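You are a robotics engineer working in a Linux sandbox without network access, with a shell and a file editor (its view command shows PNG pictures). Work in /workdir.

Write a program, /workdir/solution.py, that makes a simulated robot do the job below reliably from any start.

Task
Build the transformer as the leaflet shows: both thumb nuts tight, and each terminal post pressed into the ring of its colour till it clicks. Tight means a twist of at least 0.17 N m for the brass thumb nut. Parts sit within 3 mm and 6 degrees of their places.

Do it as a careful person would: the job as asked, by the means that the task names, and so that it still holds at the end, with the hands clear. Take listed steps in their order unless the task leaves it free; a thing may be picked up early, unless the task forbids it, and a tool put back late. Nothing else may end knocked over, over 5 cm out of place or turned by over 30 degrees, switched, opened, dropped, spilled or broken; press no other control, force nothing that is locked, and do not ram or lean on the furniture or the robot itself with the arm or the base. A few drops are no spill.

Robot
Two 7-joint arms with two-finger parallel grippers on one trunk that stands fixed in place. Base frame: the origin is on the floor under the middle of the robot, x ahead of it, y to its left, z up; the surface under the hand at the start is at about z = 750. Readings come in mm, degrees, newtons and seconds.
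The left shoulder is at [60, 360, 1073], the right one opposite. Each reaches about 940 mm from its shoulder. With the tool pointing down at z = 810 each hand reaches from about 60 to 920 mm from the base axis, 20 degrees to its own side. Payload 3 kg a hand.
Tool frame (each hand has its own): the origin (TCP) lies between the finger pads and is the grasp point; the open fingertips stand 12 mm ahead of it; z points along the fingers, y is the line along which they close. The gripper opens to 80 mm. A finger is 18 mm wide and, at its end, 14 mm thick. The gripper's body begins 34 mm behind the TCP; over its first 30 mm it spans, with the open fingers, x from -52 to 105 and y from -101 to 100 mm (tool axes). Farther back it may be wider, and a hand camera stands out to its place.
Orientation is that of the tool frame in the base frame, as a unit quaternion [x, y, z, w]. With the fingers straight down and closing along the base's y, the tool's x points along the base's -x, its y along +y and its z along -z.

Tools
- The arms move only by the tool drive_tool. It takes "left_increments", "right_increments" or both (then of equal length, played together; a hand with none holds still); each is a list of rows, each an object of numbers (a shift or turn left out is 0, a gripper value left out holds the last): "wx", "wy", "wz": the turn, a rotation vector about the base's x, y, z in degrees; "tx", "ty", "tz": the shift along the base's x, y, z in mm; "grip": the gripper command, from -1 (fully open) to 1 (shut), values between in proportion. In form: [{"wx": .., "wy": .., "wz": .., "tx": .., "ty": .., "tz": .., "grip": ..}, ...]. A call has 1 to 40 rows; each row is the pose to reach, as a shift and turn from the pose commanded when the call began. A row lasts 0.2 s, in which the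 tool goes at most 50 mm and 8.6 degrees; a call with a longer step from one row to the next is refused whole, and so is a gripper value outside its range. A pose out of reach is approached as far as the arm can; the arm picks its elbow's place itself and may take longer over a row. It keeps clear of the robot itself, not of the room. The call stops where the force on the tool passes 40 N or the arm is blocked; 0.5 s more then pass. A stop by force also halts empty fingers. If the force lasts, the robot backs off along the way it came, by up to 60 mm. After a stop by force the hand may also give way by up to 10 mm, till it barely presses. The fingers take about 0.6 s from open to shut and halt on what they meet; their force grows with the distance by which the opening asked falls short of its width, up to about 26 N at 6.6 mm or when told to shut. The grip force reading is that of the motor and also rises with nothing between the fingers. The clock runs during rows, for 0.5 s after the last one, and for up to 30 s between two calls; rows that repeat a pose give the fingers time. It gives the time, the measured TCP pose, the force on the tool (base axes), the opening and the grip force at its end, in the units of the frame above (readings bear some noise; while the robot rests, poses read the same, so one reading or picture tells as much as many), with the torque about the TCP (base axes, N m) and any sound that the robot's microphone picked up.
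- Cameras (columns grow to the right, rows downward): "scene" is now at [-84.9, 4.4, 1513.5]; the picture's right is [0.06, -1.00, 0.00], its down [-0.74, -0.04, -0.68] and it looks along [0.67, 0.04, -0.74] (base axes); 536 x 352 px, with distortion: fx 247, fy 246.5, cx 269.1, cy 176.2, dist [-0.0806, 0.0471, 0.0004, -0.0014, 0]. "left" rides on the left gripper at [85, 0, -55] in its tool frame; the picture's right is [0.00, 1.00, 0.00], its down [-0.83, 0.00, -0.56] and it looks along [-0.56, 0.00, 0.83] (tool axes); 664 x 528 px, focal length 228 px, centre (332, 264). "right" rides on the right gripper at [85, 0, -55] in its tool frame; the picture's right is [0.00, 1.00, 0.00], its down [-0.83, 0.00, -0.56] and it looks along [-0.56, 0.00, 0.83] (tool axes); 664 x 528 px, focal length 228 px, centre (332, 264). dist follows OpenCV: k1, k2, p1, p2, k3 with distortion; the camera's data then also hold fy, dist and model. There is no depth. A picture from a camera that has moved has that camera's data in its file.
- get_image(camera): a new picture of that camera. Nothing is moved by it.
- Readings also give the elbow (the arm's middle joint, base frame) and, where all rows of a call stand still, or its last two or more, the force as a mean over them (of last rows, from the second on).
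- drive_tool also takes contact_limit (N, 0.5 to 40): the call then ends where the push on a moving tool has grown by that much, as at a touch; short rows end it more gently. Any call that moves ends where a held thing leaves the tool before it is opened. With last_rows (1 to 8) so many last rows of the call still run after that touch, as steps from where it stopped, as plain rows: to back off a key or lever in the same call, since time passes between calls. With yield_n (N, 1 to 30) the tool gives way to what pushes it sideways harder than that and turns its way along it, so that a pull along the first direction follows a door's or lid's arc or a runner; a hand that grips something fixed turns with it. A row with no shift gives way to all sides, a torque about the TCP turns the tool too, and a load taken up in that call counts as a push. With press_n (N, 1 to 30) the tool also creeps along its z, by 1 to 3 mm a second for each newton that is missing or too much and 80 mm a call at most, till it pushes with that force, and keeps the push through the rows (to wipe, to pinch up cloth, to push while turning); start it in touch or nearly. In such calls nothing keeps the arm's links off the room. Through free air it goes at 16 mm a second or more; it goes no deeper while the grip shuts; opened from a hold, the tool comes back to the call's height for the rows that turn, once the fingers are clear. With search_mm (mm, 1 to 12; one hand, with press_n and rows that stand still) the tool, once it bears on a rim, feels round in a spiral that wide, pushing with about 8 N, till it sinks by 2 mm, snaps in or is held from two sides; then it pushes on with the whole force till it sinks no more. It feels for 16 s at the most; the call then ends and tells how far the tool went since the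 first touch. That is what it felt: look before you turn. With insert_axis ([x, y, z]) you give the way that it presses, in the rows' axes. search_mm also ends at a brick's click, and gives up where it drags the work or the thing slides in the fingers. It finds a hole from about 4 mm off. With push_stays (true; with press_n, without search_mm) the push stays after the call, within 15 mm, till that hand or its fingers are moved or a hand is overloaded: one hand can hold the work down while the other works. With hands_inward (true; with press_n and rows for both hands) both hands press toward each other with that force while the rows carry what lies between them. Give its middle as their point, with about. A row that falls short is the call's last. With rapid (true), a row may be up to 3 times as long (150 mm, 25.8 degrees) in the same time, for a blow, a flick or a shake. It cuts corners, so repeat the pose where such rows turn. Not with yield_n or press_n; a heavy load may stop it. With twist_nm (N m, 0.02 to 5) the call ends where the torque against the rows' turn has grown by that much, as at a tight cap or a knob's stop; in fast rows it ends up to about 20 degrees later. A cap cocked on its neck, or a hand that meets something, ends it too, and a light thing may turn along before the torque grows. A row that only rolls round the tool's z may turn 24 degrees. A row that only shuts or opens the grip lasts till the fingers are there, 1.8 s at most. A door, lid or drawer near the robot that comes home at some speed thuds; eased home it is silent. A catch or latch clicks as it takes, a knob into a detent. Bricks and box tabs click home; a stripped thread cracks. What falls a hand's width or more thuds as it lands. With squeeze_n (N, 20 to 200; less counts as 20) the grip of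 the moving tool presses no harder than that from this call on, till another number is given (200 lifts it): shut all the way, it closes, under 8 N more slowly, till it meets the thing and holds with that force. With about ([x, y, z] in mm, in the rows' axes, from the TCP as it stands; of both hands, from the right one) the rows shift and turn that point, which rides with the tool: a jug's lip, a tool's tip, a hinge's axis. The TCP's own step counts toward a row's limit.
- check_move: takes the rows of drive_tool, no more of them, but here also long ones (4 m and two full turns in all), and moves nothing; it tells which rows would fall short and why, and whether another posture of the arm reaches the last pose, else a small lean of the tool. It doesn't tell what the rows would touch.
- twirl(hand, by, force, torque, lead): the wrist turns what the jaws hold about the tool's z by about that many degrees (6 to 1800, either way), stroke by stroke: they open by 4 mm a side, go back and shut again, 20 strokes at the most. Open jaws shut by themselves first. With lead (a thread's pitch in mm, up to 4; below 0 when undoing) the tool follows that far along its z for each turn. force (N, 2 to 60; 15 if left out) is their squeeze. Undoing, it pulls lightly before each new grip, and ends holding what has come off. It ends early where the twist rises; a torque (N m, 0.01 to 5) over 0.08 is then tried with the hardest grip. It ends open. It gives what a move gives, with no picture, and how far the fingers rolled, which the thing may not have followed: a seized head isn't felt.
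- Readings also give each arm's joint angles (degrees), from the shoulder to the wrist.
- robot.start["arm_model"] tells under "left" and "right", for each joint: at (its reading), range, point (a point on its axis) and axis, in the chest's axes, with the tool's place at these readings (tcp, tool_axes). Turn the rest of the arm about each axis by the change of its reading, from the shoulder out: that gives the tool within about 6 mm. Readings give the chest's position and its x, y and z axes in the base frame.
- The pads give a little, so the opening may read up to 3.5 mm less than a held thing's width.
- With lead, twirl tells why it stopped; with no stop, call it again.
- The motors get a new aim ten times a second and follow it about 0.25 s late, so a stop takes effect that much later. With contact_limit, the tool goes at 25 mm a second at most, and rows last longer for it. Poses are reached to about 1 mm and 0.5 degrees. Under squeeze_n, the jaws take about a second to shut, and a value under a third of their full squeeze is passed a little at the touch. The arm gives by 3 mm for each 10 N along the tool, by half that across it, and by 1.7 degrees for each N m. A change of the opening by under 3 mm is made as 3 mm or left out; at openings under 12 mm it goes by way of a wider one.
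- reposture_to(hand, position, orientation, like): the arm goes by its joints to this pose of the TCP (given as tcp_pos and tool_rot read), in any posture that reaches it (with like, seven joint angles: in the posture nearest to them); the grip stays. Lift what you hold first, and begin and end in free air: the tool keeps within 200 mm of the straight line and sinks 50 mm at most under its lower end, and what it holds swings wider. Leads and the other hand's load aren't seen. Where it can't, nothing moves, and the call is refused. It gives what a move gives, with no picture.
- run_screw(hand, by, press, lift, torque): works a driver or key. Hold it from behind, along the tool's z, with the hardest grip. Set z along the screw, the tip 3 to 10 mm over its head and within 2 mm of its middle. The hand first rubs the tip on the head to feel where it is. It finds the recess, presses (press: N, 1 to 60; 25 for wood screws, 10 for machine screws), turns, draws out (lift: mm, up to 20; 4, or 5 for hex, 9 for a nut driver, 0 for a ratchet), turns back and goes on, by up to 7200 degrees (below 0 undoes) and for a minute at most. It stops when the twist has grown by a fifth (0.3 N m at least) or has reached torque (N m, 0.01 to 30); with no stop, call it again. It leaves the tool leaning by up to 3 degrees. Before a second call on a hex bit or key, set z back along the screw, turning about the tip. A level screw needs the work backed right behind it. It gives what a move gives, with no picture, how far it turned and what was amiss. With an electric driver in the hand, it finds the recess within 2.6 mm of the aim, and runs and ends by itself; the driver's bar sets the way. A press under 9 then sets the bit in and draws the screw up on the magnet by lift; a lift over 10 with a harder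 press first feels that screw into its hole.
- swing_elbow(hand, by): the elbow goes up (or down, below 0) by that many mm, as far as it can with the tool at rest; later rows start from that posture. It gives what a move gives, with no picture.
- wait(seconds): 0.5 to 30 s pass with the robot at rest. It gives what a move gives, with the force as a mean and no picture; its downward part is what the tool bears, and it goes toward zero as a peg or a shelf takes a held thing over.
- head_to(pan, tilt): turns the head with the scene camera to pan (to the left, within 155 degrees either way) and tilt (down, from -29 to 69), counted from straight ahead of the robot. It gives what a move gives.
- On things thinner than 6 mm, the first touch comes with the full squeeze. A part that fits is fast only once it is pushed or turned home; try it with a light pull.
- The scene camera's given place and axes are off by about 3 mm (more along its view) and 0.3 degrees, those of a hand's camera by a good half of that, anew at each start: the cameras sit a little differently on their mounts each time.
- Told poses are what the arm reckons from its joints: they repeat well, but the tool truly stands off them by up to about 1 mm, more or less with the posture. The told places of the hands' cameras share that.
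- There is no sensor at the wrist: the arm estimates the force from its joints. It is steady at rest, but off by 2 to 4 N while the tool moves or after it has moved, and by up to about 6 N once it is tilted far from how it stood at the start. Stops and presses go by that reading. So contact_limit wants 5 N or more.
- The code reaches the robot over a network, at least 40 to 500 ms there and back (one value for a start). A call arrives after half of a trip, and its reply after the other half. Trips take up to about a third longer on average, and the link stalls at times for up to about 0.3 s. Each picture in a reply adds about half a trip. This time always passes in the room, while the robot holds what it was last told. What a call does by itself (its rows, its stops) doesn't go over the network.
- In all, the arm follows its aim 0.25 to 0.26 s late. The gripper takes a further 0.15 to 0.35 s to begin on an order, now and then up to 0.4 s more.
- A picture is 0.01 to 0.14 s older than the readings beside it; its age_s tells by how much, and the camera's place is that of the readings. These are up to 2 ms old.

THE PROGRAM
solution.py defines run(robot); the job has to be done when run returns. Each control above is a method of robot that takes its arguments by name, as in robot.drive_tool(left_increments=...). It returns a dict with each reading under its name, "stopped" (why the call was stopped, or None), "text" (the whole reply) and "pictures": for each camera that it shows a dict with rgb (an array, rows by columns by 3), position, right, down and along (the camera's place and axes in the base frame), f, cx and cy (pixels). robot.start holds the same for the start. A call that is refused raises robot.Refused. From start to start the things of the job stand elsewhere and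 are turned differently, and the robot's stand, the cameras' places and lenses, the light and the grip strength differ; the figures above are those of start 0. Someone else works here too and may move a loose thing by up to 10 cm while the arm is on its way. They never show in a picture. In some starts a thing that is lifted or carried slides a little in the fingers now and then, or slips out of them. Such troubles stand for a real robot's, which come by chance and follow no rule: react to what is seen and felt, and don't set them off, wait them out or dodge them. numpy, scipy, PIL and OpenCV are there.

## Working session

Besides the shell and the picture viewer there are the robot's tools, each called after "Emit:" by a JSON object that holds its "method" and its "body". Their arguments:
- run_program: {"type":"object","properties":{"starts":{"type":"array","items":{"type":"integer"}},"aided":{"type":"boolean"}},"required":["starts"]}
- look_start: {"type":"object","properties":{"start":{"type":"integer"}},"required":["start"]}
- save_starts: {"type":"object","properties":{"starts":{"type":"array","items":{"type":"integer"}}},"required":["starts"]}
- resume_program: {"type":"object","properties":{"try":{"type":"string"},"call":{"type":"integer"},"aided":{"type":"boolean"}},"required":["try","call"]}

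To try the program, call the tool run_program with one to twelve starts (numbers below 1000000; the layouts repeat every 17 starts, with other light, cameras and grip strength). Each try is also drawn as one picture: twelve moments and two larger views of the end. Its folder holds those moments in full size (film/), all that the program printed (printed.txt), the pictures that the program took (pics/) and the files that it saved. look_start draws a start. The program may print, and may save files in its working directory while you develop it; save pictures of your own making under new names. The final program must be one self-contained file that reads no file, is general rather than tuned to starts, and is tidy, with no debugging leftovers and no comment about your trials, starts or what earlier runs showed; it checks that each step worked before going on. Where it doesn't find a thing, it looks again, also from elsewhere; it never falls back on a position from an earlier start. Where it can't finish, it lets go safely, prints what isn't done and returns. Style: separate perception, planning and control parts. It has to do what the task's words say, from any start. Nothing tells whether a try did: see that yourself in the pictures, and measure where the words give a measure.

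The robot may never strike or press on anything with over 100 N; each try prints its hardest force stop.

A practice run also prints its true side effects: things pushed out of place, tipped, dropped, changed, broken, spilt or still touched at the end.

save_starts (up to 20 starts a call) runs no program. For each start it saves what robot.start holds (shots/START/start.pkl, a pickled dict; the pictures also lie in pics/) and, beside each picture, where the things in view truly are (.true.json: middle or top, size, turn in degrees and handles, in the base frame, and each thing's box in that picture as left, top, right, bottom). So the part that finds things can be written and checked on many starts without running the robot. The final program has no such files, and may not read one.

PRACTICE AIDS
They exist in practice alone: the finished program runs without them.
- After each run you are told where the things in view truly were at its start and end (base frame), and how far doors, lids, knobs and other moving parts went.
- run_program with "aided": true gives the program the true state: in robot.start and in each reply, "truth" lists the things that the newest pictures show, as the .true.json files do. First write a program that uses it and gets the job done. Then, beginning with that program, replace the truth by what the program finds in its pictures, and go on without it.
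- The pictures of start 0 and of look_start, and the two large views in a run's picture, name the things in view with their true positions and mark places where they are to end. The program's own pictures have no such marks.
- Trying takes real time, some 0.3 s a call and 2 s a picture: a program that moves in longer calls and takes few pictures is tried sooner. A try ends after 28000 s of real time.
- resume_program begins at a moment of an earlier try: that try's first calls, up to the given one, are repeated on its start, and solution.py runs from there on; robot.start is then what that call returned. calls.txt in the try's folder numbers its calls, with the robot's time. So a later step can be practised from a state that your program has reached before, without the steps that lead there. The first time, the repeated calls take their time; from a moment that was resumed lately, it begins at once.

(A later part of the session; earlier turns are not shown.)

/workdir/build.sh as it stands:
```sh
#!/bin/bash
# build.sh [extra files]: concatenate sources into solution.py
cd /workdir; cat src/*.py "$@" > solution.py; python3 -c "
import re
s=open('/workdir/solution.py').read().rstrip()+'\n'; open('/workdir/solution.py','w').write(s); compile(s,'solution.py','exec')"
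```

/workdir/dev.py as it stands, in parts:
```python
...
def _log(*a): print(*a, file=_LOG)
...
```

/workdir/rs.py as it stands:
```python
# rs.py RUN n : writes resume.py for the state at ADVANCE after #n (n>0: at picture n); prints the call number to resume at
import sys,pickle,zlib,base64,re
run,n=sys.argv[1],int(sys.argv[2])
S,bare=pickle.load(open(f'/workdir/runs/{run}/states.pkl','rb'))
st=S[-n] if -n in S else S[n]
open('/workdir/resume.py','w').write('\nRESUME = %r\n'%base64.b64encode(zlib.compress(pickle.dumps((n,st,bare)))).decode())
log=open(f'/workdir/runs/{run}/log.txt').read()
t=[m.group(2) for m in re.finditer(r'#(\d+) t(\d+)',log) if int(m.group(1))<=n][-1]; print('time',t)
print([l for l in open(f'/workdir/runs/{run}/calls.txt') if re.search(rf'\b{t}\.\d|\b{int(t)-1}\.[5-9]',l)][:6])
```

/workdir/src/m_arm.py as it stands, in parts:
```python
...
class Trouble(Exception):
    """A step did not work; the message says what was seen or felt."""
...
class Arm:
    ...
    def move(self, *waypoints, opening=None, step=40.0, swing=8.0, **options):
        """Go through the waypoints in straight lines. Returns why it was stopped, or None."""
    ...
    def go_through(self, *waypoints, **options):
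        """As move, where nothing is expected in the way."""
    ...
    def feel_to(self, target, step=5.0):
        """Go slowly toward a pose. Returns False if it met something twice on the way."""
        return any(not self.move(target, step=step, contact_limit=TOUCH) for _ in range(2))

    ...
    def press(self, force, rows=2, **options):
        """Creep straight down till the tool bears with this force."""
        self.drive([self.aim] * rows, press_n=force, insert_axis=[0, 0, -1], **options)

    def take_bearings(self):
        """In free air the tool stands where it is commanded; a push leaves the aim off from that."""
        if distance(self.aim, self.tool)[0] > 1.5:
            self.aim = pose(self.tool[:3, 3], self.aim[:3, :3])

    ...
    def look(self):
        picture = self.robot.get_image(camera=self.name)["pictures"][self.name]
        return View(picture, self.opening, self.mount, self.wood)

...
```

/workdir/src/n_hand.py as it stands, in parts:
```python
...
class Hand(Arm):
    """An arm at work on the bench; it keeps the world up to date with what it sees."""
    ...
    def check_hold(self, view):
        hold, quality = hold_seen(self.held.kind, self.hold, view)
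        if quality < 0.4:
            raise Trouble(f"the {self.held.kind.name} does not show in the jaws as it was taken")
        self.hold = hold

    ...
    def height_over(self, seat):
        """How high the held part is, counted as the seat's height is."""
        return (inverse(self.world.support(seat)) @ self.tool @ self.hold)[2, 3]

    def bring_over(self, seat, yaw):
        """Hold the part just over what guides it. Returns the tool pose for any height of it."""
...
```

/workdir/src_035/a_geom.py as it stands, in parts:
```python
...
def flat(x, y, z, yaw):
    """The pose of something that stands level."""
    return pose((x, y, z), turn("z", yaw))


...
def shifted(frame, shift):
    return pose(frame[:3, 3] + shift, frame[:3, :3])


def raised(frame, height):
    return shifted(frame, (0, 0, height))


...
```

```bash
cd /workdir && sed -n 458,482p runs/040_start1743/log.txt | cut -c1-210; echo ...; sed -n 542,560p runs/040_start1743/log.txt | cut -c1-210; echo ...;  sed -n 636,650p runs/040_start1743/log.txt | cut -c1-210
```

```text
  #311 image right
 follow nut 43 True q0.85 [ 796.1 -204.   750. ] -0.7 rest0
  #312 t611 r 2r  [ 795.8 -203.2  795.2] F [1.2 0.3 0.4] op 38.6 J 9 58 4 70 -5 52 30 
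  #313 t613 r 6r {'contact_limit': 14.0} [ 796.2 -203.7  764.8] F [1.  0.  0.4] op 38.6 J 9 61 4 69 -5 50 30 
 settled err [ 0.1  0.3 -0.2] off [0. 0. 0.]
  #314 t615 r 1r  [ 796.2 -203.8  764.7] F [0.9 0.4 0.5] op 24.4 J 9 61 4 69 -5 50 30 
OVER x-76.0 yaw165
  #316 t620 r 14r  [645.4  48.2 930.5] F [ 0.3  0.1 -0.4] op 24.4 J 18 39 22 85 -16 59 -17 
  #317 image right
 hold q0.82 [-0.1  0.  14.5] d[-0.1  0.  -0.3] [-0. -0.  0.]
 core True q0.77 [647.3 -28.1 750. ] -88.8
  #318 t622 r 1r  [645.   48.  921.8] F [0.3 0.8 0.2] op 24.4 J 18 40 22 85 -16 58 -17 
  #319 t623 r 3r {'contact_limit': 14.0} [645.3  48.2 909.2] F [ 0.6  0.3 -0.8] op 24.4 J 18 41 21 85 -17 57 -17 
  #320 t624 r 1r  [645.6  48.2 915.5] F [ 0.3  1.2 -1.6] op 24.4 J 18 41 21 85 -16 57 -17 
  #321 t625 r 2r {'contact_limit': 14.0} [645.4  48.2 909.4] F [ 0.6  1.2 -0.4] op 24.4 J 18 41 21 85 -17 57 -17 
 settled err [-0.3  0.4 -0.1] off [ 0.3 -0.3  0.2]
  #322 t627 r 6r {'contact_limit': 14.0} [646.   49.  904.8] F [0.3 1.3 6.5] op 24.4 J 18 42 21 85 -17 56 -17 
  #323 t635 r 2r {'press_n': 8, 'search_mm': 3} [647.4  52.2 897.5] F [ 1.2  1.1 -1. ] op 24.4 J 19 42 21 85 -17 55 -17 STOP stopped in row 2 (right hand): it sank and bears again, or is held from two sides the
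 height 133.0 (seat 133.0 entry 141.0)
  #324 t656 r twirl {'by': 1800.0, 'force': 15, 'torque': 0.15, 'lead': 1.0} [644.   50.6 895.8] F [0.7 0.9 0.9] op 5.5 J 15 43 26 86 -22 56 -54 STOP the grip shut on nothing heard: thud, thud fingers rolled: 1
TROUBLE the nut is not where it was
CLEAR [645.7  47.9 892.1]
  #325 t657 r 1r  [644.   50.6 895.8] F [0.7 0.8 0.9] op 5.5 J 15 43 26 86 -22 56 -54 
  #326 t659 r 1r  [644.   50.6 895.7] F [0.6 0.8 0.9] op 38.4 J 15 43 26 86 -22 56 -54 
  #327 t661 r 6r  [643.9  50.3 951. ] F [ 0.1 -0.5 -0.2] op 38.4 J 14 39 28 84 -20 61 -55 
...
  #375 t766 r 2r  [ 844.4 -277.1  794.6] F [2.  0.  1.1] op 38.2 J 8 69 -3 50 3 62 80 
  #376 t768 r 6r {'contact_limit': 14.0} [ 844.4 -277.   765.4] F [-0.2 -0.9  1.3] op 38.2 J 7 73 -3 46 3 61 80 
 settled err [-0.1  0.2  0.4] off [0. 0. 0.]
  #377 t770 r 1r  [ 844.4 -277.   765.2] F [-0.2 -0.9  1.2] op 24.1 J 7 73 -3 46 3 61 80 
OVER x-76.0 yaw210
  #379 t777 r 24r  [645.4  47.7 932. ] F [ 1.1 -0.1  0.3] op 24.1 J 18 39 22 85 -16 59 -2 
  #380 image right
 hold q0.83 [-0.2  0.  14.8] d[-0.   0.  -0.6] [-0. -0. -0.]
 core True q0.79 [647.6 -28.2 750. ] -88.9
  #381 t779 r 1r  [646.3  47.7 922. ] F [ 0.6 -0.4  0.4] op 24.1 J 18 40 22 85 -16 58 -2 
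  #382 t780 r 3r {'contact_limit': 14.0} [645.7  48.  909.6] F [-0.1  0.2  1.4] op 24.1 J 18 41 22 85 -17 57 -2 
  #383 t781 r 1r  [646.1  47.5 916.2] F [0.1 0.3 0. ] op 24.1 J 18 40 22 85 -17 57 -2 
  #384 t782 r 2r {'contact_limit': 14.0} [645.9  47.5 910.2] F [0.3 0.8 0.8] op 24.1 J 18 41 22 85 -17 57 -2 
 settled err [-0.1 -0.1  0.4] off [ 0.2 -0.3  0.2]
  #385 t784 r 6r {'contact_limit': 14.0} [646.5  48.4 905.2] F [-0.7 -0.7  8.2] op 24.1 J 18 42 21 85 -17 56 -2 
  #386 t791 r 2r {'press_n': 8, 'search_mm': 3} [648.8  52.1 900.3] F [-0.2  0.1  2.2] op 23.7 J 19 43 21 84 -17 56 -2 STOP stopped in row 2 (right hand): it sank and bears again, or is held from two sides the 
 height 135.5 (seat 133.0 entry 141.0)
  #387 t812 r twirl {'by': 1800.0, 'force': 15, 'torque': 0.15, 'lead': 1.0} [645.   45.5 900.1] F [ 0.8 -0.1 -0.1] op 5.5 J 12 43 29 86 -24 57 -58 STOP the grip shut on nothing heard: thud fingers rolled: 120.
TROUBLE the nut is not where it was
...
  #449 t1027 r 14r  [645.8  47.4 929.5] F [ 0.   0.2 -0.6] op 23.9 J 22 39 16 85 -12 58 -4 
  #450 image right
 hold q0.86 [-1.  -0.  14.3] d[-0.5 -0.  -0. ] [ 0.  -2.2  0. ]
 core True q0.83 [646.5 -28.3 750. ] -89.0
  #451 t1029 r 1r  [644.9  47.  921. ] F [0.8 0.  0.1] op 23.9 J 23 40 16 83 -12 61 -4 
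  #452 t1030 r 3r {'contact_limit': 14.0} [644.5  47.1 908.9] F [ 1.3 -0.2 -0.1] op 23.9 J 23 41 16 83 -13 60 -4 
  #453 t1031 r 1r  [645.5  47.8 914.9] F [ 1.9 -0.1 -1.9] op 23.9 J 23 41 16 82 -13 61 -4 
  #454 t1032 r 2r {'contact_limit': 14.0} [645.5  47.8 909.2] F [ 1.4  0.6 -1.1] op 23.9 J 23 41 16 83 -13 60 -4 
  #455 t1033 r 1r  [644.9  47.2 915. ] F [ 0.7  0.3 -0.6] op 23.9 J 23 41 16 83 -13 60 -4 
  #456 t1035 r 2r {'contact_limit': 14.0} [645.   47.1 909.1] F [0.5 0.3 0.2] op 23.9 J 23 41 16 83 -13 60 -4 
 settled err [ 0.1 -0.3 -0.2] off [-0.2 -0.1  0.4]
  #457 t1037 r 6r {'contact_limit': 14.0} [645.6  47.  903.5] F [ 1.5 -1.5  5.8] op 23.9 J 23 42 16 83 -13 59 -4 
  #458 t1040 r 2r {'press_n': 8, 'search_mm': 3} [645.9  47.2 903.2] F [-0.3 -1.4  1.8] op 23.7 J 23 42 16 83 -13 59 -4 STOP stopped in row 2 (right hand): it sank and bears again, or is held from two sides the
 height 138.9 (seat 133.0 entry 141.0)
  #459 t1103 r twirl {'by': 1800.0, 'force': 15, 'torque': 0.15, 'lead': 1.0} [645.   46.9 900.3] F [2.  0.8 1. ] op 37.8 J 42 41 -8 84 6 58 107  fingers rolled: 1020.0 strokes: 7
```

```bash
cd /workdir && grep -n "ADVANCE" runs/040_start1743/log.txt | sed -n 13,18p; sed -n 70,200p dev.py | cut -c1-220
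```

```text
367:ADVANCE after #249 the left sleeve at 111 mm
393:ADVANCE after #265 the right sleeve at 111 mm
427:ADVANCE after #292 the board
455:ADVANCE after #308 the left nut at 133 mm
500:ADVANCE after #340 the left nut at 133 mm
571:ADVANCE after #395 the left nut at 133 mm
def hold_seen(kind, hold, view):
    r = _hs(kind, hold, view)
    _log(f' hold q{r[1]:.2f} {r[0][:3,3]} d{r[0][:3,3]-hold[:3,3]} {to_rotvec(r[0][:3,:3]@hold[:3,:3].T)}' + _true(kind, _mid(kind, view.tool @ r[0]))); return r
_sh = swung_hold
def swung_hold(kind, hold, view, sink, swings):
    r = _sh(kind, hold, view, sink, swings)
    if sink < 1: _log(f' swing {distance(r[0], hold)[1]:.1f} q{r[1]:.2f}')
    return r
_T = Trouble.__init__
def _ti(s, m): _log('TROUBLE', m); Exception.__init__(s, m)
Trouble.__init__ = _ti
_B = []
def _dump(b):
    w = b.world; ix = lambda t: None if t is None else w.things.index(t)
    return dict(things=[(t.frame, t.rest and t.kind.rests.index(t.rest), t.seat, t.quality) for t in w.things], fixtures=[t.frame for t in w.fixtures],
                bench=None, parts=[(ix(s.part), s.side, s.firm, s.snug, s.tight) for s in b.seats + b.post_seats],
                hands={k: (h.mount, h.wood, h.aim, h.opening, ix(h.held), h.hold) for k, h in b.hands.items()})
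_STATES = {}
_look = Arm.look
def _lk(a):
    v = _look(a); _STATES[_N[0]] = dict(_dump(_B[0]), hand=a.side); return v
Arm.look = _lk
_adv = Builder.advance
def _advance(b, seat):
    _log(f'ADVANCE after #{_N[0]} {seat}'); _STATES[-_N[0]] = _dump(b); _adv(b, seat)
Builder.advance = _advance
_init = Builder.__init__
RESUME = None
def _bi(b, robot):
    _init(b, robot); _B.append(b)
    if RESUME:
        import base64, zlib
        n, st, bare = pickle.loads(zlib.decompress(base64.b64decode(RESUME))); w = b.world; _N[0] = n
        for t, (f, r, s, q) in zip(w.things, st['things']): t.frame, t.rest, t.seat, t.quality = f, None if r is None else t.kind.rests[r], s, q
        w.fixtures = [Thing(BLOCK, f, BLOCK.rests[0]) for f in st['fixtures']]
        m = w.bench = BenchMap.__new__(BenchMap); m.grid = area_grid(BENCH_AREA, MAP_STEP, TABLE); m.bare, m.points = bare
        m.room = ndimage.distance_transform_edt(m.bare) * MAP_STEP; w.first_map = m
        if len(st['parts']) > len(b.seats): b.post_seats = [Seat(POSTS[c], x, 8, 18) for c, x in zip(POST_COLOURS, SOCKET_X)]
        b.core_seen = True
        for s, p in zip(b.seats + b.post_seats, st['parts']): s.part = None if p[0] is None else w.things[p[0]]; s.side, s.firm, s.snug, s.tight = p[1:]
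        for k, h in b.hands.items(): h.mount, h.wood, h.aim = st['hands'][k][:3]
Builder.__init__ = _bi
_note = Builder.note
def _nt(b, t):
    if not isinstance(t, Trouble): _log('TROUBLE EXC', ''.join(traceback.format_exception(type(t), t, t.__traceback__))[-900:])
    _note(b, t)
Builder.note = _nt
_run = run
def run(robot):
    try: _run(_Robot(robot))
    except Exception: _log(traceback.format_exc()); print(traceback.format_exc()[-300:])
    finally: pickle.dump((_STATES, _B[0].world.bench and (_B[0].world.bench.bare, _B[0].world.bench.points)), open('states.pkl', 'wb'))
```

```bash
cd /workdir && python3 rs.py 040_start1743 308 | cut -c1-200; cat > exp.py <<'E'

def _screw(self, seat, yaw):
    tool = self.bring_over(seat, yaw)
    for dx, dy in [(0,0),(0,-1),(0,-2),(0,-3),(0,-4),(0,1),(0,2),(1,-1),(2,-1),(3,-1),(-1,-1),(-2,-1),(-3,-1),(0,-1),(0,3),(0,4)]:
        sh = (dx, dy, 0)
        self.go_through(shifted(tool(seat.entry + 4), sh))
        a = self.tool[:3,3].copy()
        self.feel_to(shifted(tool(seat.entry - 5), sh), step=1.5)
        h = self.height_over(seat)
        _log('PECK', dx, dy, a, self.tool[:3,3], round(h,1), self.reply['right_contact_force'], self.reply['right_moment'])
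        self.move(shifted(tool(seat.entry + 4), sh))
    self.check_hold(self.look())
    raise SystemExit
Hand.screw_on = _screw
_run0 = run
def run(robot):
    try: _run0(robot)
    except SystemExit: pass
E
./build.sh dev.py resume.py exp.py; head -3 runs/040_start1743/calls.txt
```

```text
time 604
['308 603.5 s drive_tool\n', '309 604.8 s check_move\n']
1 1.5 s drive_tool
2 1.9 s get_image
3 3.8 s drive_tool
```

```bash
cd /workdir && ls -d */ | head -20; ls -d runs/040_start1743/*| head; ls runs | head -3
```

```text
pics/
runs/
shots/
src/
src_015/
src_018/
src_025/
src_027/
src_029/
src_030/
src_035/
start0/
runs/040_start1743/calls.txt
runs/040_start1743/film
runs/040_start1743/film.png
runs/040_start1743/log.txt
runs/040_start1743/pics
runs/040_start1743/printed.txt
runs/040_start1743/solution.py
runs/040_start1743/states.pkl
002_start1
003_start0
004_start0
```

Emit:
{"method": "resume_program", "body": {"try": "040_start1743", "call": 308}}

```text
start 1743: the program ran to its end; ended at 700 s after 64 calls; force stops 0; side effects: tf nut1 is still touched; picture: runs/041_start1743/film.png
truly, at the start (base frame, mm): transformer core middle [646.0, -30.0, 820.0], turned -89.0 degrees; green spacer middle [451.0, -42.0, 755.0], turned 37.0 degrees; green spacer middle [460.0, 145.0, 755.0], turned 104.0 degrees; bare copper coil middle [645.0, 176.0, 762.0], turned 80.0 degrees; bare copper coil middle [626.0, 319.0, 762.0], turned 63.0 degrees; green spacer middle [548.0, -25.0, 755.0], turned 179.0 degrees; green spacer middle [710.0, 276.0, 755.0], turned -1.0 degrees; taped coil middle [793.0, 279.0, 760.0], turned -179.0 degrees; taped coil middle [745.0, 114.0, 760.0], turned 169.0 degrees; core yoke middle [784.0, -29.0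, 758.0], turned -89.0 degrees; porcelain sleeve middle [575.0, -185.0, 757.0], turned 59.0 degrees; porcelain sleeve middle [459.0, -304.0, 757.0], turned 174.0 degrees; terminal board middle [721.0, -286.0, 766.0], turned -90.0 degrees; brass thumb nut middle [845.0, -279.0, 757.0], turned -19.0 degrees; brass thumb nut middle [797.0, -205.0, 757.0], turned 44.0 degrees; green terminal post middle [550.0, -299.0, 757.0], turned 142.0 degrees
truly, at the end (base frame, mm): transformer core middle [647.0, -29.0, 820.0], turned -89.0 degrees; green spacer middle [647.0, -64.0, 817.0], turned -179.0 degrees; green spacer middle [647.0, -63.0, 783.0], turned 0.0 degrees; bare copper coil middle [646.0, 6.0, 800.0], turned 1.0 degrees; bare copper coil middle [647.0, -64.0, 800.0], turned 91.0 degrees; green spacer middle [646.0, 6.0, 817.0], turned 91.0 degrees; green spacer middle [646.0, 6.0, 783.0], turned -89.0 degrees; taped coil middle [646.0, 6.0, 832.0], turned -179.0 degrees; taped coil middle [646.0, -64.0, 832.0], turned -179.0 degrees; core yoke middle [646.0, -29.0, 853.0], turned -89.0 degrees; porcelain sleeve middle [645.0, 47.0, 868.0], turned -177.0 degrees; terminal board middle [646.0, -29.0, 879.0], turned -89.0 degrees; brass thumb nut middle [845.0, -279.0, 757.0], turned -19.0 degrees; brass thumb nut middle [646.0, 47.0, 896.0], turned 106.0 degrees; green terminal post middle [550.0, -299.0, 757.0], turned 142.0 degrees; black terminal post middle [734.0, 17.0, 758.0], turned 8.0 degrees
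```

```bash
cd /workdir && grep -E "PECK|hold|core|settled" runs/041_start1743/log.txt | cut -c1-200
```

```text
 settled err [0.2 0.2 0.2] off [0. 0. 0.]
 hold q0.83 [ 0.2 -0.  14.6] d[ 0.1 -0.  -0.6] [-0. -0. -0.]
 core True q0.81 [647.1 -28.2 750. ] -89.0
 settled err [ 0.3 -0.3 -0.4] off [-0.1 -0.5 -0.2]
PECK 0 0 [646.1  47.8 909.4] [646.7  48.4 905. ] 140.4 [-0.1, 0.9, 7.1] [-0.2, 0.09, -0.21]
PECK 0 -1 [646.3  47.1 908.7] [645.7  47.8 904.1] 139.5 [0.1, 1.7, 6.2] [-0.18, 0.23, -0.09]
PECK 0 -2 [645.5  45.7 908.5] [644.9  46.1 904.4] 139.8 [-4.1, -2.4, 7.8] [-0.1, 0.1, -0.05]
PECK 0 -3 [645.5  45.1 909.1] [645.1  45.6 904.4] 139.8 [-3.6, 0.8, 5.8] [0.04, 0.13, -0.05]
PECK 0 -4 [646.3  43.8 909.8] [645.3  44.5 904.8] 140.2 [-3.9, 0.4, 7.6] [-0.13, 0.23, -0.06]
PECK 0 1 [645.5  48.7 910.9] [645.8  49.  906.4] 141.8 [-0.2, -0.7, 7.8] [-0.29, 0.24, -0.12]
PECK 0 2 [645.9  49.8 909.5] [646.2  50.  906.5] 141.9 [-0.6, -0.4, 7.7] [-0.18, 0.18, 0.02]
PECK 1 -1 [646.3  46.9 909.9] [646.5  46.8 904.6] 140.0 [-0.6, -1.5, 5.9] [-0.03, 0.02, -0.11]
PECK 2 -1 [647.6  46.9 909.9] [646.8  47.  904.7] 140.1 [-4.0, -1.3, 5.7] [-0.26, 0.1, -0.04]
PECK 3 -1 [648.8  47.2 909.7] [649.2  47.2 906.8] 142.2 [-1.3, -1.4, 8.9] [-0.1, 0.03, -0.02]
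PECK -1 -1 [645.   46.7 909.7] [645.8  46.5 904.9] 140.3 [2.5, -0.4, 7.9] [-0.12, 0.05, 0.04]
PECK -2 -1 [643.7  46.4 909.4] [644.9  45.7 905.8] 141.2 [0.8, -2.6, 7.2] [-0.24, 0.0, -0.08]
PECK -3 -1 [644.7  45.7 905.9] [644.8  45.7 905.8] 141.2 [2.5, -2.3, 8.6] [-0.22, 0.01, -0.05]
PECK 0 -1 [644.6  45.8 905.9] [644.6  45.8 905.8] 141.2 [-6.1, -5.6, 9.4] [-0.21, 0.09, -0.05]
PECK 0 3 [644.7  45.9 905.9] [645.8  47.8 904.9] 140.3 [-5.4, -9.0, 9.4] [-0.2, -0.05, -0.15]
PECK 0 4 [645.8  47.8 904.9] [646.1  48.2 904.6] 140.0 [-5.3, -10.6, 7.7] [-0.17, -0.06, -0.17]
 hold q0.90 [-0.5  0.  17. ] d[-0.7  0.   2.4] [-0. -3.  0.]
```

```bash
cd /workdir && sed -n '/PECK 0 0/,$p' runs/041_start1743/log.txt | grep -v "height" | cut -c1-250 | sed -n '2,8p;40,56p'; python3 - <<'E'
import pickle,numpy as np
d=pickle.load(open('/workdir/nuts.pkl','rb')); print(type(d),len(d)); print(d[0])
E
sed -n 1,30p t77.py | cut -c1-240
```

```text
  #324 t629 r 1r  [646.3  47.9 908.9] F [ 1.4  1.4 -1.9] op 23.7 J 18 41 21 85 -16 57 -17 
  #325 t630 r 1r  [646.3  47.1 908.7] F [ 1.5  1.4 -1.6] op 23.7 J 18 41 21 85 -16 57 -17 
  #326 t632 r 6r {'contact_limit': 14.0} [645.7  47.8 904.1] F [0.1 1.7 6.2] op 23.7 J 19 42 21 85 -16 56 -17 
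PECK 0 -1 [646.3  47.1 908.7] [645.7  47.8 904.1] 139.5 [0.1, 1.7, 6.2] [-0.18, 0.23, -0.09]
  #327 t634 r 1r  [645.6  46.7 909. ] F [ 2.5  1.1 -1.2] op 23.7 J 18 41 21 85 -16 57 -17 
  #328 t634 r 1r  [645.5  45.7 908.5] F [ 2.4  1.2 -0.8] op 23.7 J 18 41 21 86 -16 57 -17 
  #329 t637 r 6r {'contact_limit': 14.0} [644.8  46.1 904.4] F [1.3 0.6 0.2] op 23.7 J 18 41 21 86 -16 56 -17 STOP stopped in row 6 (right hand): the force on the tool changed by as much as was asked
  #353 t672 r 1r  [645.   46.7 909.7] F [1.7 0.2 0. ] op 23.7 J 19 41 21 86 -16 57 -18 
  #354 t674 r 6r {'contact_limit': 14.0} [645.8  46.5 904.9] F [ 2.5 -0.4  7.9] op 23.7 J 19 41 20 86 -16 56 -17 
PECK -1 -1 [645.   46.7 909.7] [645.8  46.5 904.9] 140.3 [2.5, -0.4, 7.9] [-0.12, 0.05, 0.04]
  #355 t676 r 1r  [644.6  46.4 908.4] F [ 0.9  0.7 -0.2] op 23.7 J 19 41 20 86 -16 57 -18 
  #356 t678 r 1r  [643.7  46.4 909.4] F [ 0.7  0.8 -0.6] op 23.7 J 19 40 20 86 -16 56 -17 
  #357 t680 r 6r {'contact_limit': 14.0} [644.9  45.7 905.8] F [ 0.8 -2.6  7.2] op 23.7 J 19 41 20 86 -16 56 -17 
PECK -2 -1 [643.7  46.4 909.4] [644.9  45.7 905.8] 141.2 [0.8, -2.6, 7.2] [-0.24, 0.0, -0.08]
  #358 t681 r 1r  [644.9  45.7 905.8] F [ 5.6  1.4 -6.4] op 23.7 J 19 41 20 86 -16 56 -17 
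  #359 t682 r 1r  [644.7  45.7 905.9] F [ 8.1  2.3 -7.4] op 23.7 J 19 41 20 86 -16 56 -17 
  #360 t684 r 6r {'contact_limit': 14.0} [644.8  45.7 905.8] F [ 2.5 -2.3  8.6] op 23.7 J 19 41 20 86 -16 56 -17 
PECK -3 -1 [644.7  45.7 905.9] [644.8  45.7 905.8] 141.2 [2.5, -2.3, 8.6] [-0.22, 0.01, -0.05]
  #361 t685 r 1r  [644.5  45.8 905.9] F [ 7.6  2.1 -7.1] op 23.7 J 19 41 20 86 -16 56 -17 
  #362 t686 r 1r  [644.6  45.8 905.9] F [-0.2 -1.1 -6.6] op 23.7 J 19 41 20 86 -16 57 -18 
  #363 t688 r 6r {'contact_limit': 14.0} [644.6  45.8 905.8] F [-3.2 -3.3  0.7] op 23.7 J 19 41 20 86 -16 56 -18 STOP stopped in row 6 (right hand): the force on the tool changed by as much as was asked
  #364 t690 r 4r {'contact_limit': 14.0} [644.6  45.8 905.8] F [-6.1 -5.6  9.4] op 23.7 J 19 41 20 86 -16 56 -18 
PECK 0 -1 [644.6  45.8 905.9] [644.6  45.8 905.8] 141.2 [-6.1, -5.6, 9.4] [-0.21, 0.09, -0.05]
  #365 t691 r 1r  [644.6  45.8 905.8] F [-1.4 -1.7 -4.7] op 23.7 J 19 41 20 86 -16 56 -18 
<class 'list'> 97
{'run': '027_start10', 'n': 483, 'x': -76.0, 'touch': array([697.4,  82.8, 903.4]), 'F': 6.6, 'fell': False, 'end': array([697.7,  81.7, 899. ]), 'searched': None, 'dz': np.float64(-0.512702903422678), 'h': np.float64(139.6402185795929), 'q': 0.8035714285714286, 'e_fit': np.float64(0.500283259871089), 'e_flat': np.float64(0.0634164955609905), 'e_side': np.float64(1.155976894760243), 'slide': np.float64(-1.87141925153373), 'side': np.float64(82.13140317336573)}
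from bench import *
import multiprocessing as mp
def board_edges(w,v,hiding):
    t=w.board; others=[(o.kind.shape,o.frame) for o in w.built(but=t)]+hiding
    return t.kind.shape.visible(t.frame,v,others).moved(inverse(w.core.frame)@t.frame)
def cases(run):
    L=open(f'runs/{run}/log.txt').read().split('\n'); out=[]
    for i,l in enumerate(L):
        if re.match(r' height [\d.]+ \(seat 133',l):
            j=next(k for k in range(i,0,-1) if 'image' in L[k]); n=int(re.search(r'#(\d+)',L[j]).group(1))
            x=float(next(re.match(r'OVER x([-\d.]+)',L[k]).group(1) for k in range(i,0,-1) if L[k].startswith('OVER')))
            k=i-1-('search' in L[i-1]); pos=lambda s:np.array(re.search(r'\[([^\]]*)\] F',s).group(1).split(),float)
            tw=[s for s in L[i:i+4] if 'twirl' in s]
            out.append(dict(run=run,n=n,x=x,touch=pos(L[k]),F=float(re.search(r'F \[([^\]]*)\]',L[k]).group(1).split()[2]),fell=not tw or 'nothing' in tw[0],end=pos(tw[-1]) if tw else None,
                            searched=next((pos(s) for s in L[i-1:i+2] if 'search' in s),None)))
    return out
def one(run):
    out=[]
    for c in cases(run):
        v,w,held,hold=view(run,c['n']); hold=hold_seen(held.kind,hold,v)[0]
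        f,q=fit_level(board_edges(w,v,[(held.kind.shape,v.tool@hold)]),w.core.frame,v)
        away=v.tool[:3,0]*-1
        rod=apply(f,(c['x'],0,133)); nut=lambda p:p+v.tool[:3,:3]@hold[:3,3]
        ray=rod-v.eye; flat_rod=v.eye+ray*(883-v.eye[2])/ray[2]
        c.update(dz=f[2,3]-750,h=nut(c['touch'])[2]-750,q=q,e_fit=(rod-c['end'])@away if not c['fell'] else np.nan,e_flat=(flat_rod-c['end'])@away if not c['fell'] else np.nan,
          e_side=(rod-c['end'])@v.tool[:3,1] if not c['fell'] else np.nan, slide=(nut(c['touch'])-rod)@away,side=v.tool[1,3])
        out.append(c)
    return out
if __name__=='__main__':
    runs=sorted(r for r in os.listdir('runs') if r[:3] in ('027','028','029','030','031','034','035','040') and os.path.exists(f'runs/{r}/states.pkl'))
```

```bash
cd /workdir && cat > exp.py <<'E'

def _screw(self, seat, yaw):
    tool = self.bring_over(seat, yaw)
    for dx, dy in [(0,1),(0,-1.8),(0,2),(0,-3),(1.5,-1.8),(-1.5,-1.8),(0,-5),(0,-1.8),(0,0),(0,-1.8)]:
        sh = (dx, dy, 0)
        over = shifted(tool(seat.entry + 4), sh)
        self.go_through(raised(over, 3), over)
        a = self.tool[:3,3].copy()
        self.feel_to(shifted(tool(seat.entry - 5), sh), step=1.5)
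        h = self.height_over(seat); b = self.tool[:3,3].copy()
        self.move(self.aim @ flat(0, 0, 0, 60), swing=10, press_n=8, insert_axis=[0, 0, -1])
        h2 = self.height_over(seat); z = self.tool[2,3]; c = self.tool[:3,3].copy()
        self.move(raised(self.tool, 5), step=2.5)
        rise = self.tool[2,3] - z; F = self.reply['right_contact_force']
        self.move(self.aim @ flat(0, 0, 0, -100), swing=10)
        _log('PECK', dx, dy, a, b, c, round(h,1), round(h2,1), 'rise', round(rise,1), F, 'after unturn', round(self.tool[2,3]-z,1))
        self.move(raised(self.aim, 8)); self.take_bearings()
        self.go_through(tool(seat.entry+25)); self.check_hold(self.look())
    raise SystemExit
Hand.screw_on = _screw
_run0 = run
def run(robot):
    try: _run0(robot)
    except SystemExit: pass
E
./build.sh dev.py resume.py exp.py
```

```text
(no output)
```

Emit:
{"method": "resume_program", "body": {"try": "040_start1743", "call": 308}}

```text
start 1743: the program ran to its end; ended at 753 s after 91 calls; force stops 0; side effects: tf nut1 is still touched; picture: runs/042_start1743/film.png
truly, at the start (base frame, mm): transformer core middle [646.0, -30.0, 820.0], turned -89.0 degrees; green spacer middle [451.0, -42.0, 755.0], turned 37.0 degrees; green spacer middle [460.0, 145.0, 755.0], turned 104.0 degrees; bare copper coil middle [645.0, 176.0, 762.0], turned 80.0 degrees; bare copper coil middle [626.0, 319.0, 762.0], turned 63.0 degrees; green spacer middle [548.0, -25.0, 755.0], turned 179.0 degrees; green spacer middle [710.0, 276.0, 755.0], turned -1.0 degrees; taped coil middle [793.0, 279.0, 760.0], turned -179.0 degrees; taped coil middle [745.0, 114.0, 760.0], turned 169.0 degrees; core yoke middle [784.0, -29.0, 758.0],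 turned -89.0 degrees; porcelain sleeve middle [575.0, -185.0, 757.0], turned 59.0 degrees; porcelain sleeve middle [459.0, -304.0, 757.0], turned 174.0 degrees; terminal board middle [721.0, -286.0, 766.0], turned -90.0 degrees; brass thumb nut middle [845.0, -279.0, 757.0], turned -19.0 degrees; brass thumb nut middle [797.0, -205.0, 757.0], turned 44.0 degrees; green terminal post middle [550.0, -299.0, 757.0], turned 142.0 degrees
truly, at the end (base frame, mm): transformer core middle [646.0, -30.0, 820.0], turned -89.0 degrees; green spacer middle [647.0, -64.0, 817.0], turned -179.0 degrees; green spacer middle [648.0, -64.0, 783.0], turned 1.0 degrees; bare copper coil middle [646.0, 5.0, 800.0], turned 1.0 degrees; bare copper coil middle [647.0, -64.0, 800.0], turned 91.0 degrees; green spacer middle [646.0, 5.0, 817.0], turned 91.0 degrees; green spacer middle [646.0, 5.0, 783.0], turned -89.0 degrees; taped coil middle [646.0, 5.0, 832.0], turned -179.0 degrees; taped coil middle [647.0, -64.0, 832.0], turned -179.0 degrees; core yoke middle [646.0, -29.0, 853.0], turned -89.0 degrees; porcelain sleeve middle [645.0, 46.0, 868.0], turned -179.0 degrees; terminal board middle [646.0, -29.0, 879.0], turned -89.0 degrees; brass thumb nut middle [845.0, -279.0, 757.0], turned -19.0 degrees; brass thumb nut middle [644.0, 44.0, 928.0], turned 45.0 degrees; black terminal post middle [734.0, 17.0, 758.0], turned 8.0 degrees; red terminal post middle [735.0, -152.0, 757.0], turned -78.0 degrees
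```

```bash
cd /workdir && grep -E "PECK|hold|core|settled|TROUB" runs/042_start1743/log.txt | cut -c1-200
```

```text
 settled err [-0.2  0.2 -0.7] off [0. 0. 0.]
 hold q0.90 [-0.8  0.  14.4] d[-0.5  0.   0.1] [ 0.  -2.1  0. ]
 core True q0.79 [646.7 -28.3 750. ] -89.1
 settled err [ 0.1 -0.  -0.6] off [0. 0. 0.]
PECK 0 1 [645.6  48.7 909.2] [646.4  49.4 904.6] [647.1  48.7 904.6] 140.1 140.2 rise 0.0 [0.6, 0.5, 0.9] after unturn 0.5
 hold q0.78 [-3.3  0.1 20.8] d[-2.5  0.   6.4] [-0.  -5.9  0. ]
PECK 0 -1.8 [645.   45.3 915.7] [645.4  45.8 908.2] [645.8  46.9 907.9] 137.1 137.0 rise 0.2 [0.5, 0.6, 0.3] after unturn 1.1
 hold q0.78 [-4.  -0.  20.9] d[-0.7 -0.1  0. ] [ 0.  -2.4 -0. ]
PECK 0 2 [645.6  49.7 916.1] [645.7  49.9 907.2] [647.3  47.8 903.8] 136.0 132.9 rise 0.0 [3.9, -1.2, -1.4] after unturn 2.6
 hold q0.76 [-6.2 -0.1 19.8] d[-2.1 -0.1 -1. ] [-0.  -6.5  0. ]
PECK 0 -3 [646.4  44.3 915.5] [645.9  44.4 907.7] [645.6  46.3 908.2] 136.9 138.3 rise 0.3 [0.2, 0.9, 0.3] after unturn 0.2
 hold q0.74 [-6.2 -0.  19.8] d[0.  0.1 0. ] [-0.  0. -0.]
PECK 1.5 -1.8 [647.4  46.4 915.7] [647.2  46.5 907.7] [646.7  47.7 907.9] 136.9 138.0 rise 0.6 [0.7, 1.0, 1.3] after unturn 0.8
 hold q0.75 [-6.2  0.  19.9] d[-0.   0.1  0. ] [-0.  0. -0.]
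PECK -1.5 -1.8 [643.9  46.4 915.6] [644.3  46.8 907.5] [643.4  48.7 907.5] 136.7 137.6 rise 0.9 [1.0, 0.4, 1.2] after unturn 0.8
 hold q0.75 [-6.2  0.1 19.9] d[ 0.  0. -0.] [-0.  0. -0.]
PECK 0 -5 [646.3  42.7 915.6] [645.6  42.8 907.8] [645.5  43.2 908.4] 137.0 138.5 rise 0.8 [0.6, 1.3, 0.0] after unturn 0.8
 hold q0.75 [-6.3 -0.1 19.9] d[-0.1 -0.2  0. ] [0. 0. 0.]
PECK 0 -1.8 [645.5  46.  916. ] [645.7  46.2 907.5] [644.5  48.4 907.4] 136.6 137.5 rise 0.9 [0.9, -0.6, 0.9] after unturn 0.5
 hold q0.78 [-6.4 -0.1 20. ] d[-0.1 -0.   0. ] [-0.  0. -0.]
PECK 0 0 [645.3  48.  916.3] [645.2  48.  907.4] [646.5  48.1 903.1] 136.5 133.1 rise 0.0 [6.4, 2.5, -3.6] after unturn 2.4
 hold q0.80 [-7.3 -0.1 18.2] d[-0.9 -0.  -1.8] [ 0. -4. -0.]
PECK 0 -1.8 [646.   44.7 913.8] [645.9  44.9 906.8] [644.7  47.5 907.3] 137.2 139.0 rise 0.5 [0.5, 0.4, 1.5] after unturn 0.5
 hold q0.80 [-7.2 -0.1 18.2] d[ 0.1  0.  -0. ] [-0. -0. -0.]
```

```bash
cd /workdir && cat > exp.py <<'E'

TRIES_A_STEP = 200
_CASES = iter([(dx, dy, mm) for dx, dy in [(0,0.6),(0,1.2),(0,-4.6),(2.8,-1.8),(-2.8,-1.8),(1,0.6),(-1,0.8)] for mm in (1.5, 2, 3)])
def _screw(self, seat, yaw):
    case = next(_CASES, None)
    if not case: raise SystemExit
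    dx, dy, mm = case
    tool = self.bring_over(seat, yaw)
    sh = (dx, dy, 0)
    over = shifted(tool(seat.entry + 4), sh)
    self.go_through(raised(over, 5), over)
    self.feel_to(shifted(tool(seat.entry - 5), sh), step=1.5)
    h = self.height_over(seat); b = self.tool[:3,3].copy(); t = self.reply['time']
    self.press(8, search_mm=mm)
    _log('PECK', case, b, self.tool[:3,3]-b, round(h,1), round(self.height_over(seat),1), f"{self.reply['time']-t:.0f}s", (self.reply['stopped'] or '')[30:100])
    self.check_hold(self.look())
    self.move(self.aim @ flat(0, 0, 0, -60), swing=10)
    self.move(raised(self.aim, 6) @ flat(0, 0, 0, -40), swing=5)
    self.world.mishaps.clear()
    raise Trouble('next')
Hand.screw_on = _screw
_run0 = run
def run(robot):
    try: _run0(robot)
    except SystemExit: pass
E
./build.sh dev.py resume.py exp.py
```

```text
(no output)
```

Emit:
{"method": "resume_program", "body": {"try": "040_start1743", "call": 308}}

```text
start 1743: the program ran to its end; ended at 2052 s after 683 calls; force stops 0; side effects: tf nut1 is still touched; picture: runs/043_start1743/film.png
truly, at the start (base frame, mm): transformer core middle [646.0, -30.0, 820.0], turned -89.0 degrees; green spacer middle [451.0, -42.0, 755.0], turned 37.0 degrees; green spacer middle [460.0, 145.0, 755.0], turned 104.0 degrees; bare copper coil middle [645.0, 176.0, 762.0], turned 80.0 degrees; bare copper coil middle [626.0, 319.0, 762.0], turned 63.0 degrees; green spacer middle [548.0, -25.0, 755.0], turned 179.0 degrees; green spacer middle [710.0, 276.0, 755.0], turned -1.0 degrees; taped coil middle [793.0, 279.0, 760.0], turned -179.0 degrees; taped coil middle [745.0, 114.0, 760.0], turned 169.0 degrees; core yoke middle [784.0, -29.0,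 758.0], turned -89.0 degrees; porcelain sleeve middle [575.0, -185.0, 757.0], turned 59.0 degrees; porcelain sleeve middle [459.0, -304.0, 757.0], turned 174.0 degrees; terminal board middle [721.0, -286.0, 766.0], turned -90.0 degrees; brass thumb nut middle [845.0, -279.0, 757.0], turned -19.0 degrees; brass thumb nut middle [797.0, -205.0, 757.0], turned 44.0 degrees; green terminal post middle [550.0, -299.0, 757.0], turned 142.0 degrees
truly, at the end (base frame, mm): transformer core middle [641.0, -27.0, 820.0], turned -89.0 degrees; green spacer middle [641.0, -62.0, 817.0], turned -180.0 degrees; green spacer middle [641.0, -62.0, 783.0], turned 0.0 degrees; bare copper coil middle [640.0, 7.0, 800.0], turned 1.0 degrees; bare copper coil middle [641.0, -62.0, 800.0], turned 90.0 degrees; green spacer middle [640.0, 7.0, 817.0], turned 91.0 degrees; green spacer middle [640.0, 7.0, 783.0], turned -89.0 degrees; taped coil middle [640.0, 7.0, 832.0], turned -180.0 degrees; taped coil middle [641.0, -62.0, 832.0], turned -179.0 degrees; core yoke middle [640.0, -28.0, 853.0], turned -89.0 degrees; porcelain sleeve middle [642.0, -103.0, 868.0], turned -149.0 degrees; terminal board middle [640.0, -28.0, 879.0], turned -89.0 degrees; brass thumb nut middle [845.0, -279.0, 757.0], turned -19.0 degrees; brass thumb nut middle [488.0, -50.0, 757.0], turned -12.0 degrees; green terminal post middle [550.0, -299.0, 757.0], turned 142.0 degrees; black terminal post middle [734.0, 17.0, 758.0], turned 8.0 degrees
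```

```bash
cd /workdir && grep -E -A2 "PECK" runs/043_start1743/log.txt | grep -E "PECK|hold" | sed -E 's/ +/ /g; s/it sank and bears again, or is held from two sides/SANK/' | cut -c1-150 | paste - - | cut -c1-230; grep TROUBLE runs/043_start1743/log.txt | sort | uniq -c
```

```text
PECK (0, 0.6, 1.5) [646.8 48.7 905. ] [ 0.5 0.2 -3.3] 140.5 137.2 17s 	 hold q0.47 [ 0. 0.1 14. ] d[-0. 0.1 -0.5] [0. 0. 0.]
PECK (0, 0.6, 2) [644.8 47.2 904. ] [ 0.5 -0.9 -0.8] 139.3 138.5 7s SANK; the commanded pose	 hold q0.88 [-0.6 -0.1 14.6] d[-0.4 -0. -0.1] [ 0. -2.7 0. ]
PECK (0, 0.6, 3) [644.4 47.4 904. ] [-0.1 0. -0.1] 139.1 139.0 3s SANK; the commanded pose	 hold q0.85 [-0.2 0. 14.7] d[ 0.1 0. -0.2] [ 0. -0. 0.]
PECK (0, 1.2, 1.5) [644.2 47.9 904. ] [ 0. 0. -1.] 139.1 138.1 17s 	 hold q0.81 [-0.3 -0.1 13.5] d[ 0.1 -0.1 -1.4] [ 0. -0. -0.]
PECK (0, 1.2, 2) [644.5 47.9 903.7] [ 0. 0. -0.1] 139.4 139.3 5s SANK; the commanded pose	 hold q0.82 [-0.2 -0. 14.2] d[ 0.1 0. -0.1] [-0. -0. 0.]
PECK (0, 1.2, 3) [643.3 49.1 903.9] [ 0.2 -0.1 -0.3] 139.2 138.9 5s SANK; the commanded pose	 hold q0.79 [-0.9 -0.1 13.6] d[-0.1 -0.1 -1.1] [ 0. -0. 0.]
PECK (0, -4.6, 1.5) [645.5 43. 904.2] [ 0.8 0.6 -0.4] 139.4 139.0 17s 	 hold q0.63 [ 2.9 -0.1 13. ] d[ 3.6 -0.1 -1.7] [-0. 14.9 0. ]
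PECK (0, -4.6, 2) [645. 43.6 905.6] [-0.7 3.6 -2.6] 140.5 137.9 14s SANK; the commanded pose	 hold q0.85 [-1.6 -0.1 15.1] d[-0.6 -0.2 0. ] [-0. -2.7 -0. ]
PECK (0, -4.6, 3) [643.5 42.6 906. ] [ 1.2 3.9 -2.6] 140.6 138.0 7s SANK; the commanded pose	 hold q0.73 [-0.7 0.1 17. ] d[0.1 0.1 1.6] [-0. 0. 0.]
PECK (2.8, -1.8, 1.5) [647. 47.5 905.6] [-2.4 -1. -2.5] 140.6 138.1 17s 	 hold q0.75 [ 0.1 0. 16.3] d[0.2 0. 1.3] [ 0. -0. 0.]
PECK (2.8, -1.8, 2) [647.4 46. 905.6] [-5.3 2.5 -2.5] 140.7 138.2 10s SANK; the commanded pose	 hold q0.82 [-0.3 -0. 13.8] d[ 0.2 0. -1.1] [ 0. -0. 0.]
PECK (2.8, -1.8, 3) [646.4 47. 904.9] [ 3.5 -7.8 -6.4] 140.2 133.8 16s 	 hold q0.58 [-1.2 -0.2 16.4] d[-0.1 -0.1 1.7] [0. 0. 0.]
PECK (-2.8, -1.8, 1.5) [641.1 48.7 904.2] [ 0.1 -0.4 -1.2] 139.2 138.0 11s SANK; the commanded pose	 hold q0.87 [-1.1 -0. 14.5] d[-0.5 0. -0.5] [ 0. -2.6 -0. ]
PECK (-2.8, -1.8, 2) [638.1 46.5 905.9] [ 4.1 0.5 -2.8] 141.0 138.2 9s SANK; the commanded pose	 hold q0.77 [-0.6 -0. 17. ] d[0. 0.1 2.2] [-0. -0. 0.]
PECK (-2.8, -1.8, 3) [637.4 45.5 905.4] [ 1.2 4.3 -2.2] 141.0 138.8 6s SANK; the commanded pose	 hold q0.79 [-0.7 -0.1 13.5] d[-0.1 -0. -0.9] [ 0. -0. 0.]
PECK (1, 0.6, 1.5) [639.8 48.9 904.3] [ 0. 0. -0.1] 138.9 138.8 4s SANK; the commanded pose	 hold q0.80 [-0.3 0. 15.3] d[ 0.2 -0. -0. ] [-0. -0. -0.]
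PECK (1, 0.6, 2) [639.4 49.4 904.4] [ 0.6 -0.4 -1.1] 139.4 138.3 6s SANK; the commanded pose	 hold q0.86 [-1.4 -0. 14.6] d[-0.5 -0.1 -0.4] [-0. -2.5 0. ]
PECK (1, 0.6, 3) [639.8 49.6 903.3] [-0.1 0. 0. ] 139.4 139.4 3s SANK; the commanded pose	 hold q0.86 [-0.5 -0. 14.2] d[0.1 0. 0.3] [ 0. -0. 0.]
PECK (-1, 0.8, 1.5) [639.8 49.4 903.9] [ 0.1 -0.2 -1. ] 139.1 138.1 17s 	 hold q0.86 [-0.3 0. 14. ] d[ 0.2 -0. -0.7] [-0. -0. 0.]
PECK (-1, 0.8, 2) [639.4 49.6 904.6] [-0.7 0.4 -1.3] 139.5 138.2 7s SANK; the commanded pose	 hold q0.81 [-0.6 -0.1 13.7] d[ 0. -0.1 -1.4] [ 0. -0. 0.]
PECK (-1, 0.8, 3) [638.7 50. 904.4] [-0.1 0. -0.1] 139.3 139.2 4s SANK; the commanded pose	 hold q0.83 [-0.6 -0. 14.6] d[ 0. -0.1 -0.5] [ 0. -0. 0.]
     21 TROUBLE next
```

```bash
cd /workdir && grep -n -B6 -A4 -E "40 N|passe" runs/040_start1746/log.txt | cut -c1-240 | head -30
```

```text
472-  #322 image right
473- hold q0.84 [-0.4  0.1 14.2] d[-0.6  0.1 -0.6] [-0. -2.  0.]
474- core True q0.91 [ 654.3 -147.1  750. ] -82.7
475-  #323 t810 r 1r  [ 664.3 -223.3  921.2] F [-0.3  0.1 -0.8] op 23.6 J 6 24 7 109 -5 50 -22 
476-  #324 t812 r 3r {'contact_limit': 14.0} [ 664.3 -222.8  909.3] F [ 2.7 -1.   0.4] op 23.6 J 6 24 7 110 -5 48 -21 
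477- settled err [ 0.2 -0.3  0.1] off [0. 0. 0.]
478:  #325 t813 r 6r {'contact_limit': 14.0} [ 663.  -222.7  904.2] F [ 1.4  0.6 -0.5] op 23.8 J 6 25 7 110 -5 48 -21 STOP stopped in row 5 (right hand): the force on the tool passed its limit at 40 N (the readings are from after the stop)
479-  #326 t815 r 3r {'contact_limit': 14.0} [ 662.8 -222.6  903.2] F [-6.3 -2.1  4.3] op 23.8 J 6 25 7 110 -5 47 -21 
480-  #327 t832 r 2r {'press_n': 8, 'search_mm': 3} [ 662.6 -222.7  902.9] F [-1.2  2.5  7.8] op 23.6 J 6 24 7 111 -5 45 -21  the right tool went since the first touch: [-0.2, -0.1, -0.3]
481- height 138.7 (seat 133.0 entry 141.0)
482-  #328 t900 r twirl {'by': 1800.0, 'force': 15, 'torque': 0.15, 'lead': 1.0} [ 663.1 -222.6  903. ] F [ 0.9  0.1 -2.3] op 37.8 J 51 32 -41 110 26 49 119  fingers rolled: 1060.0 strokes: 7
```

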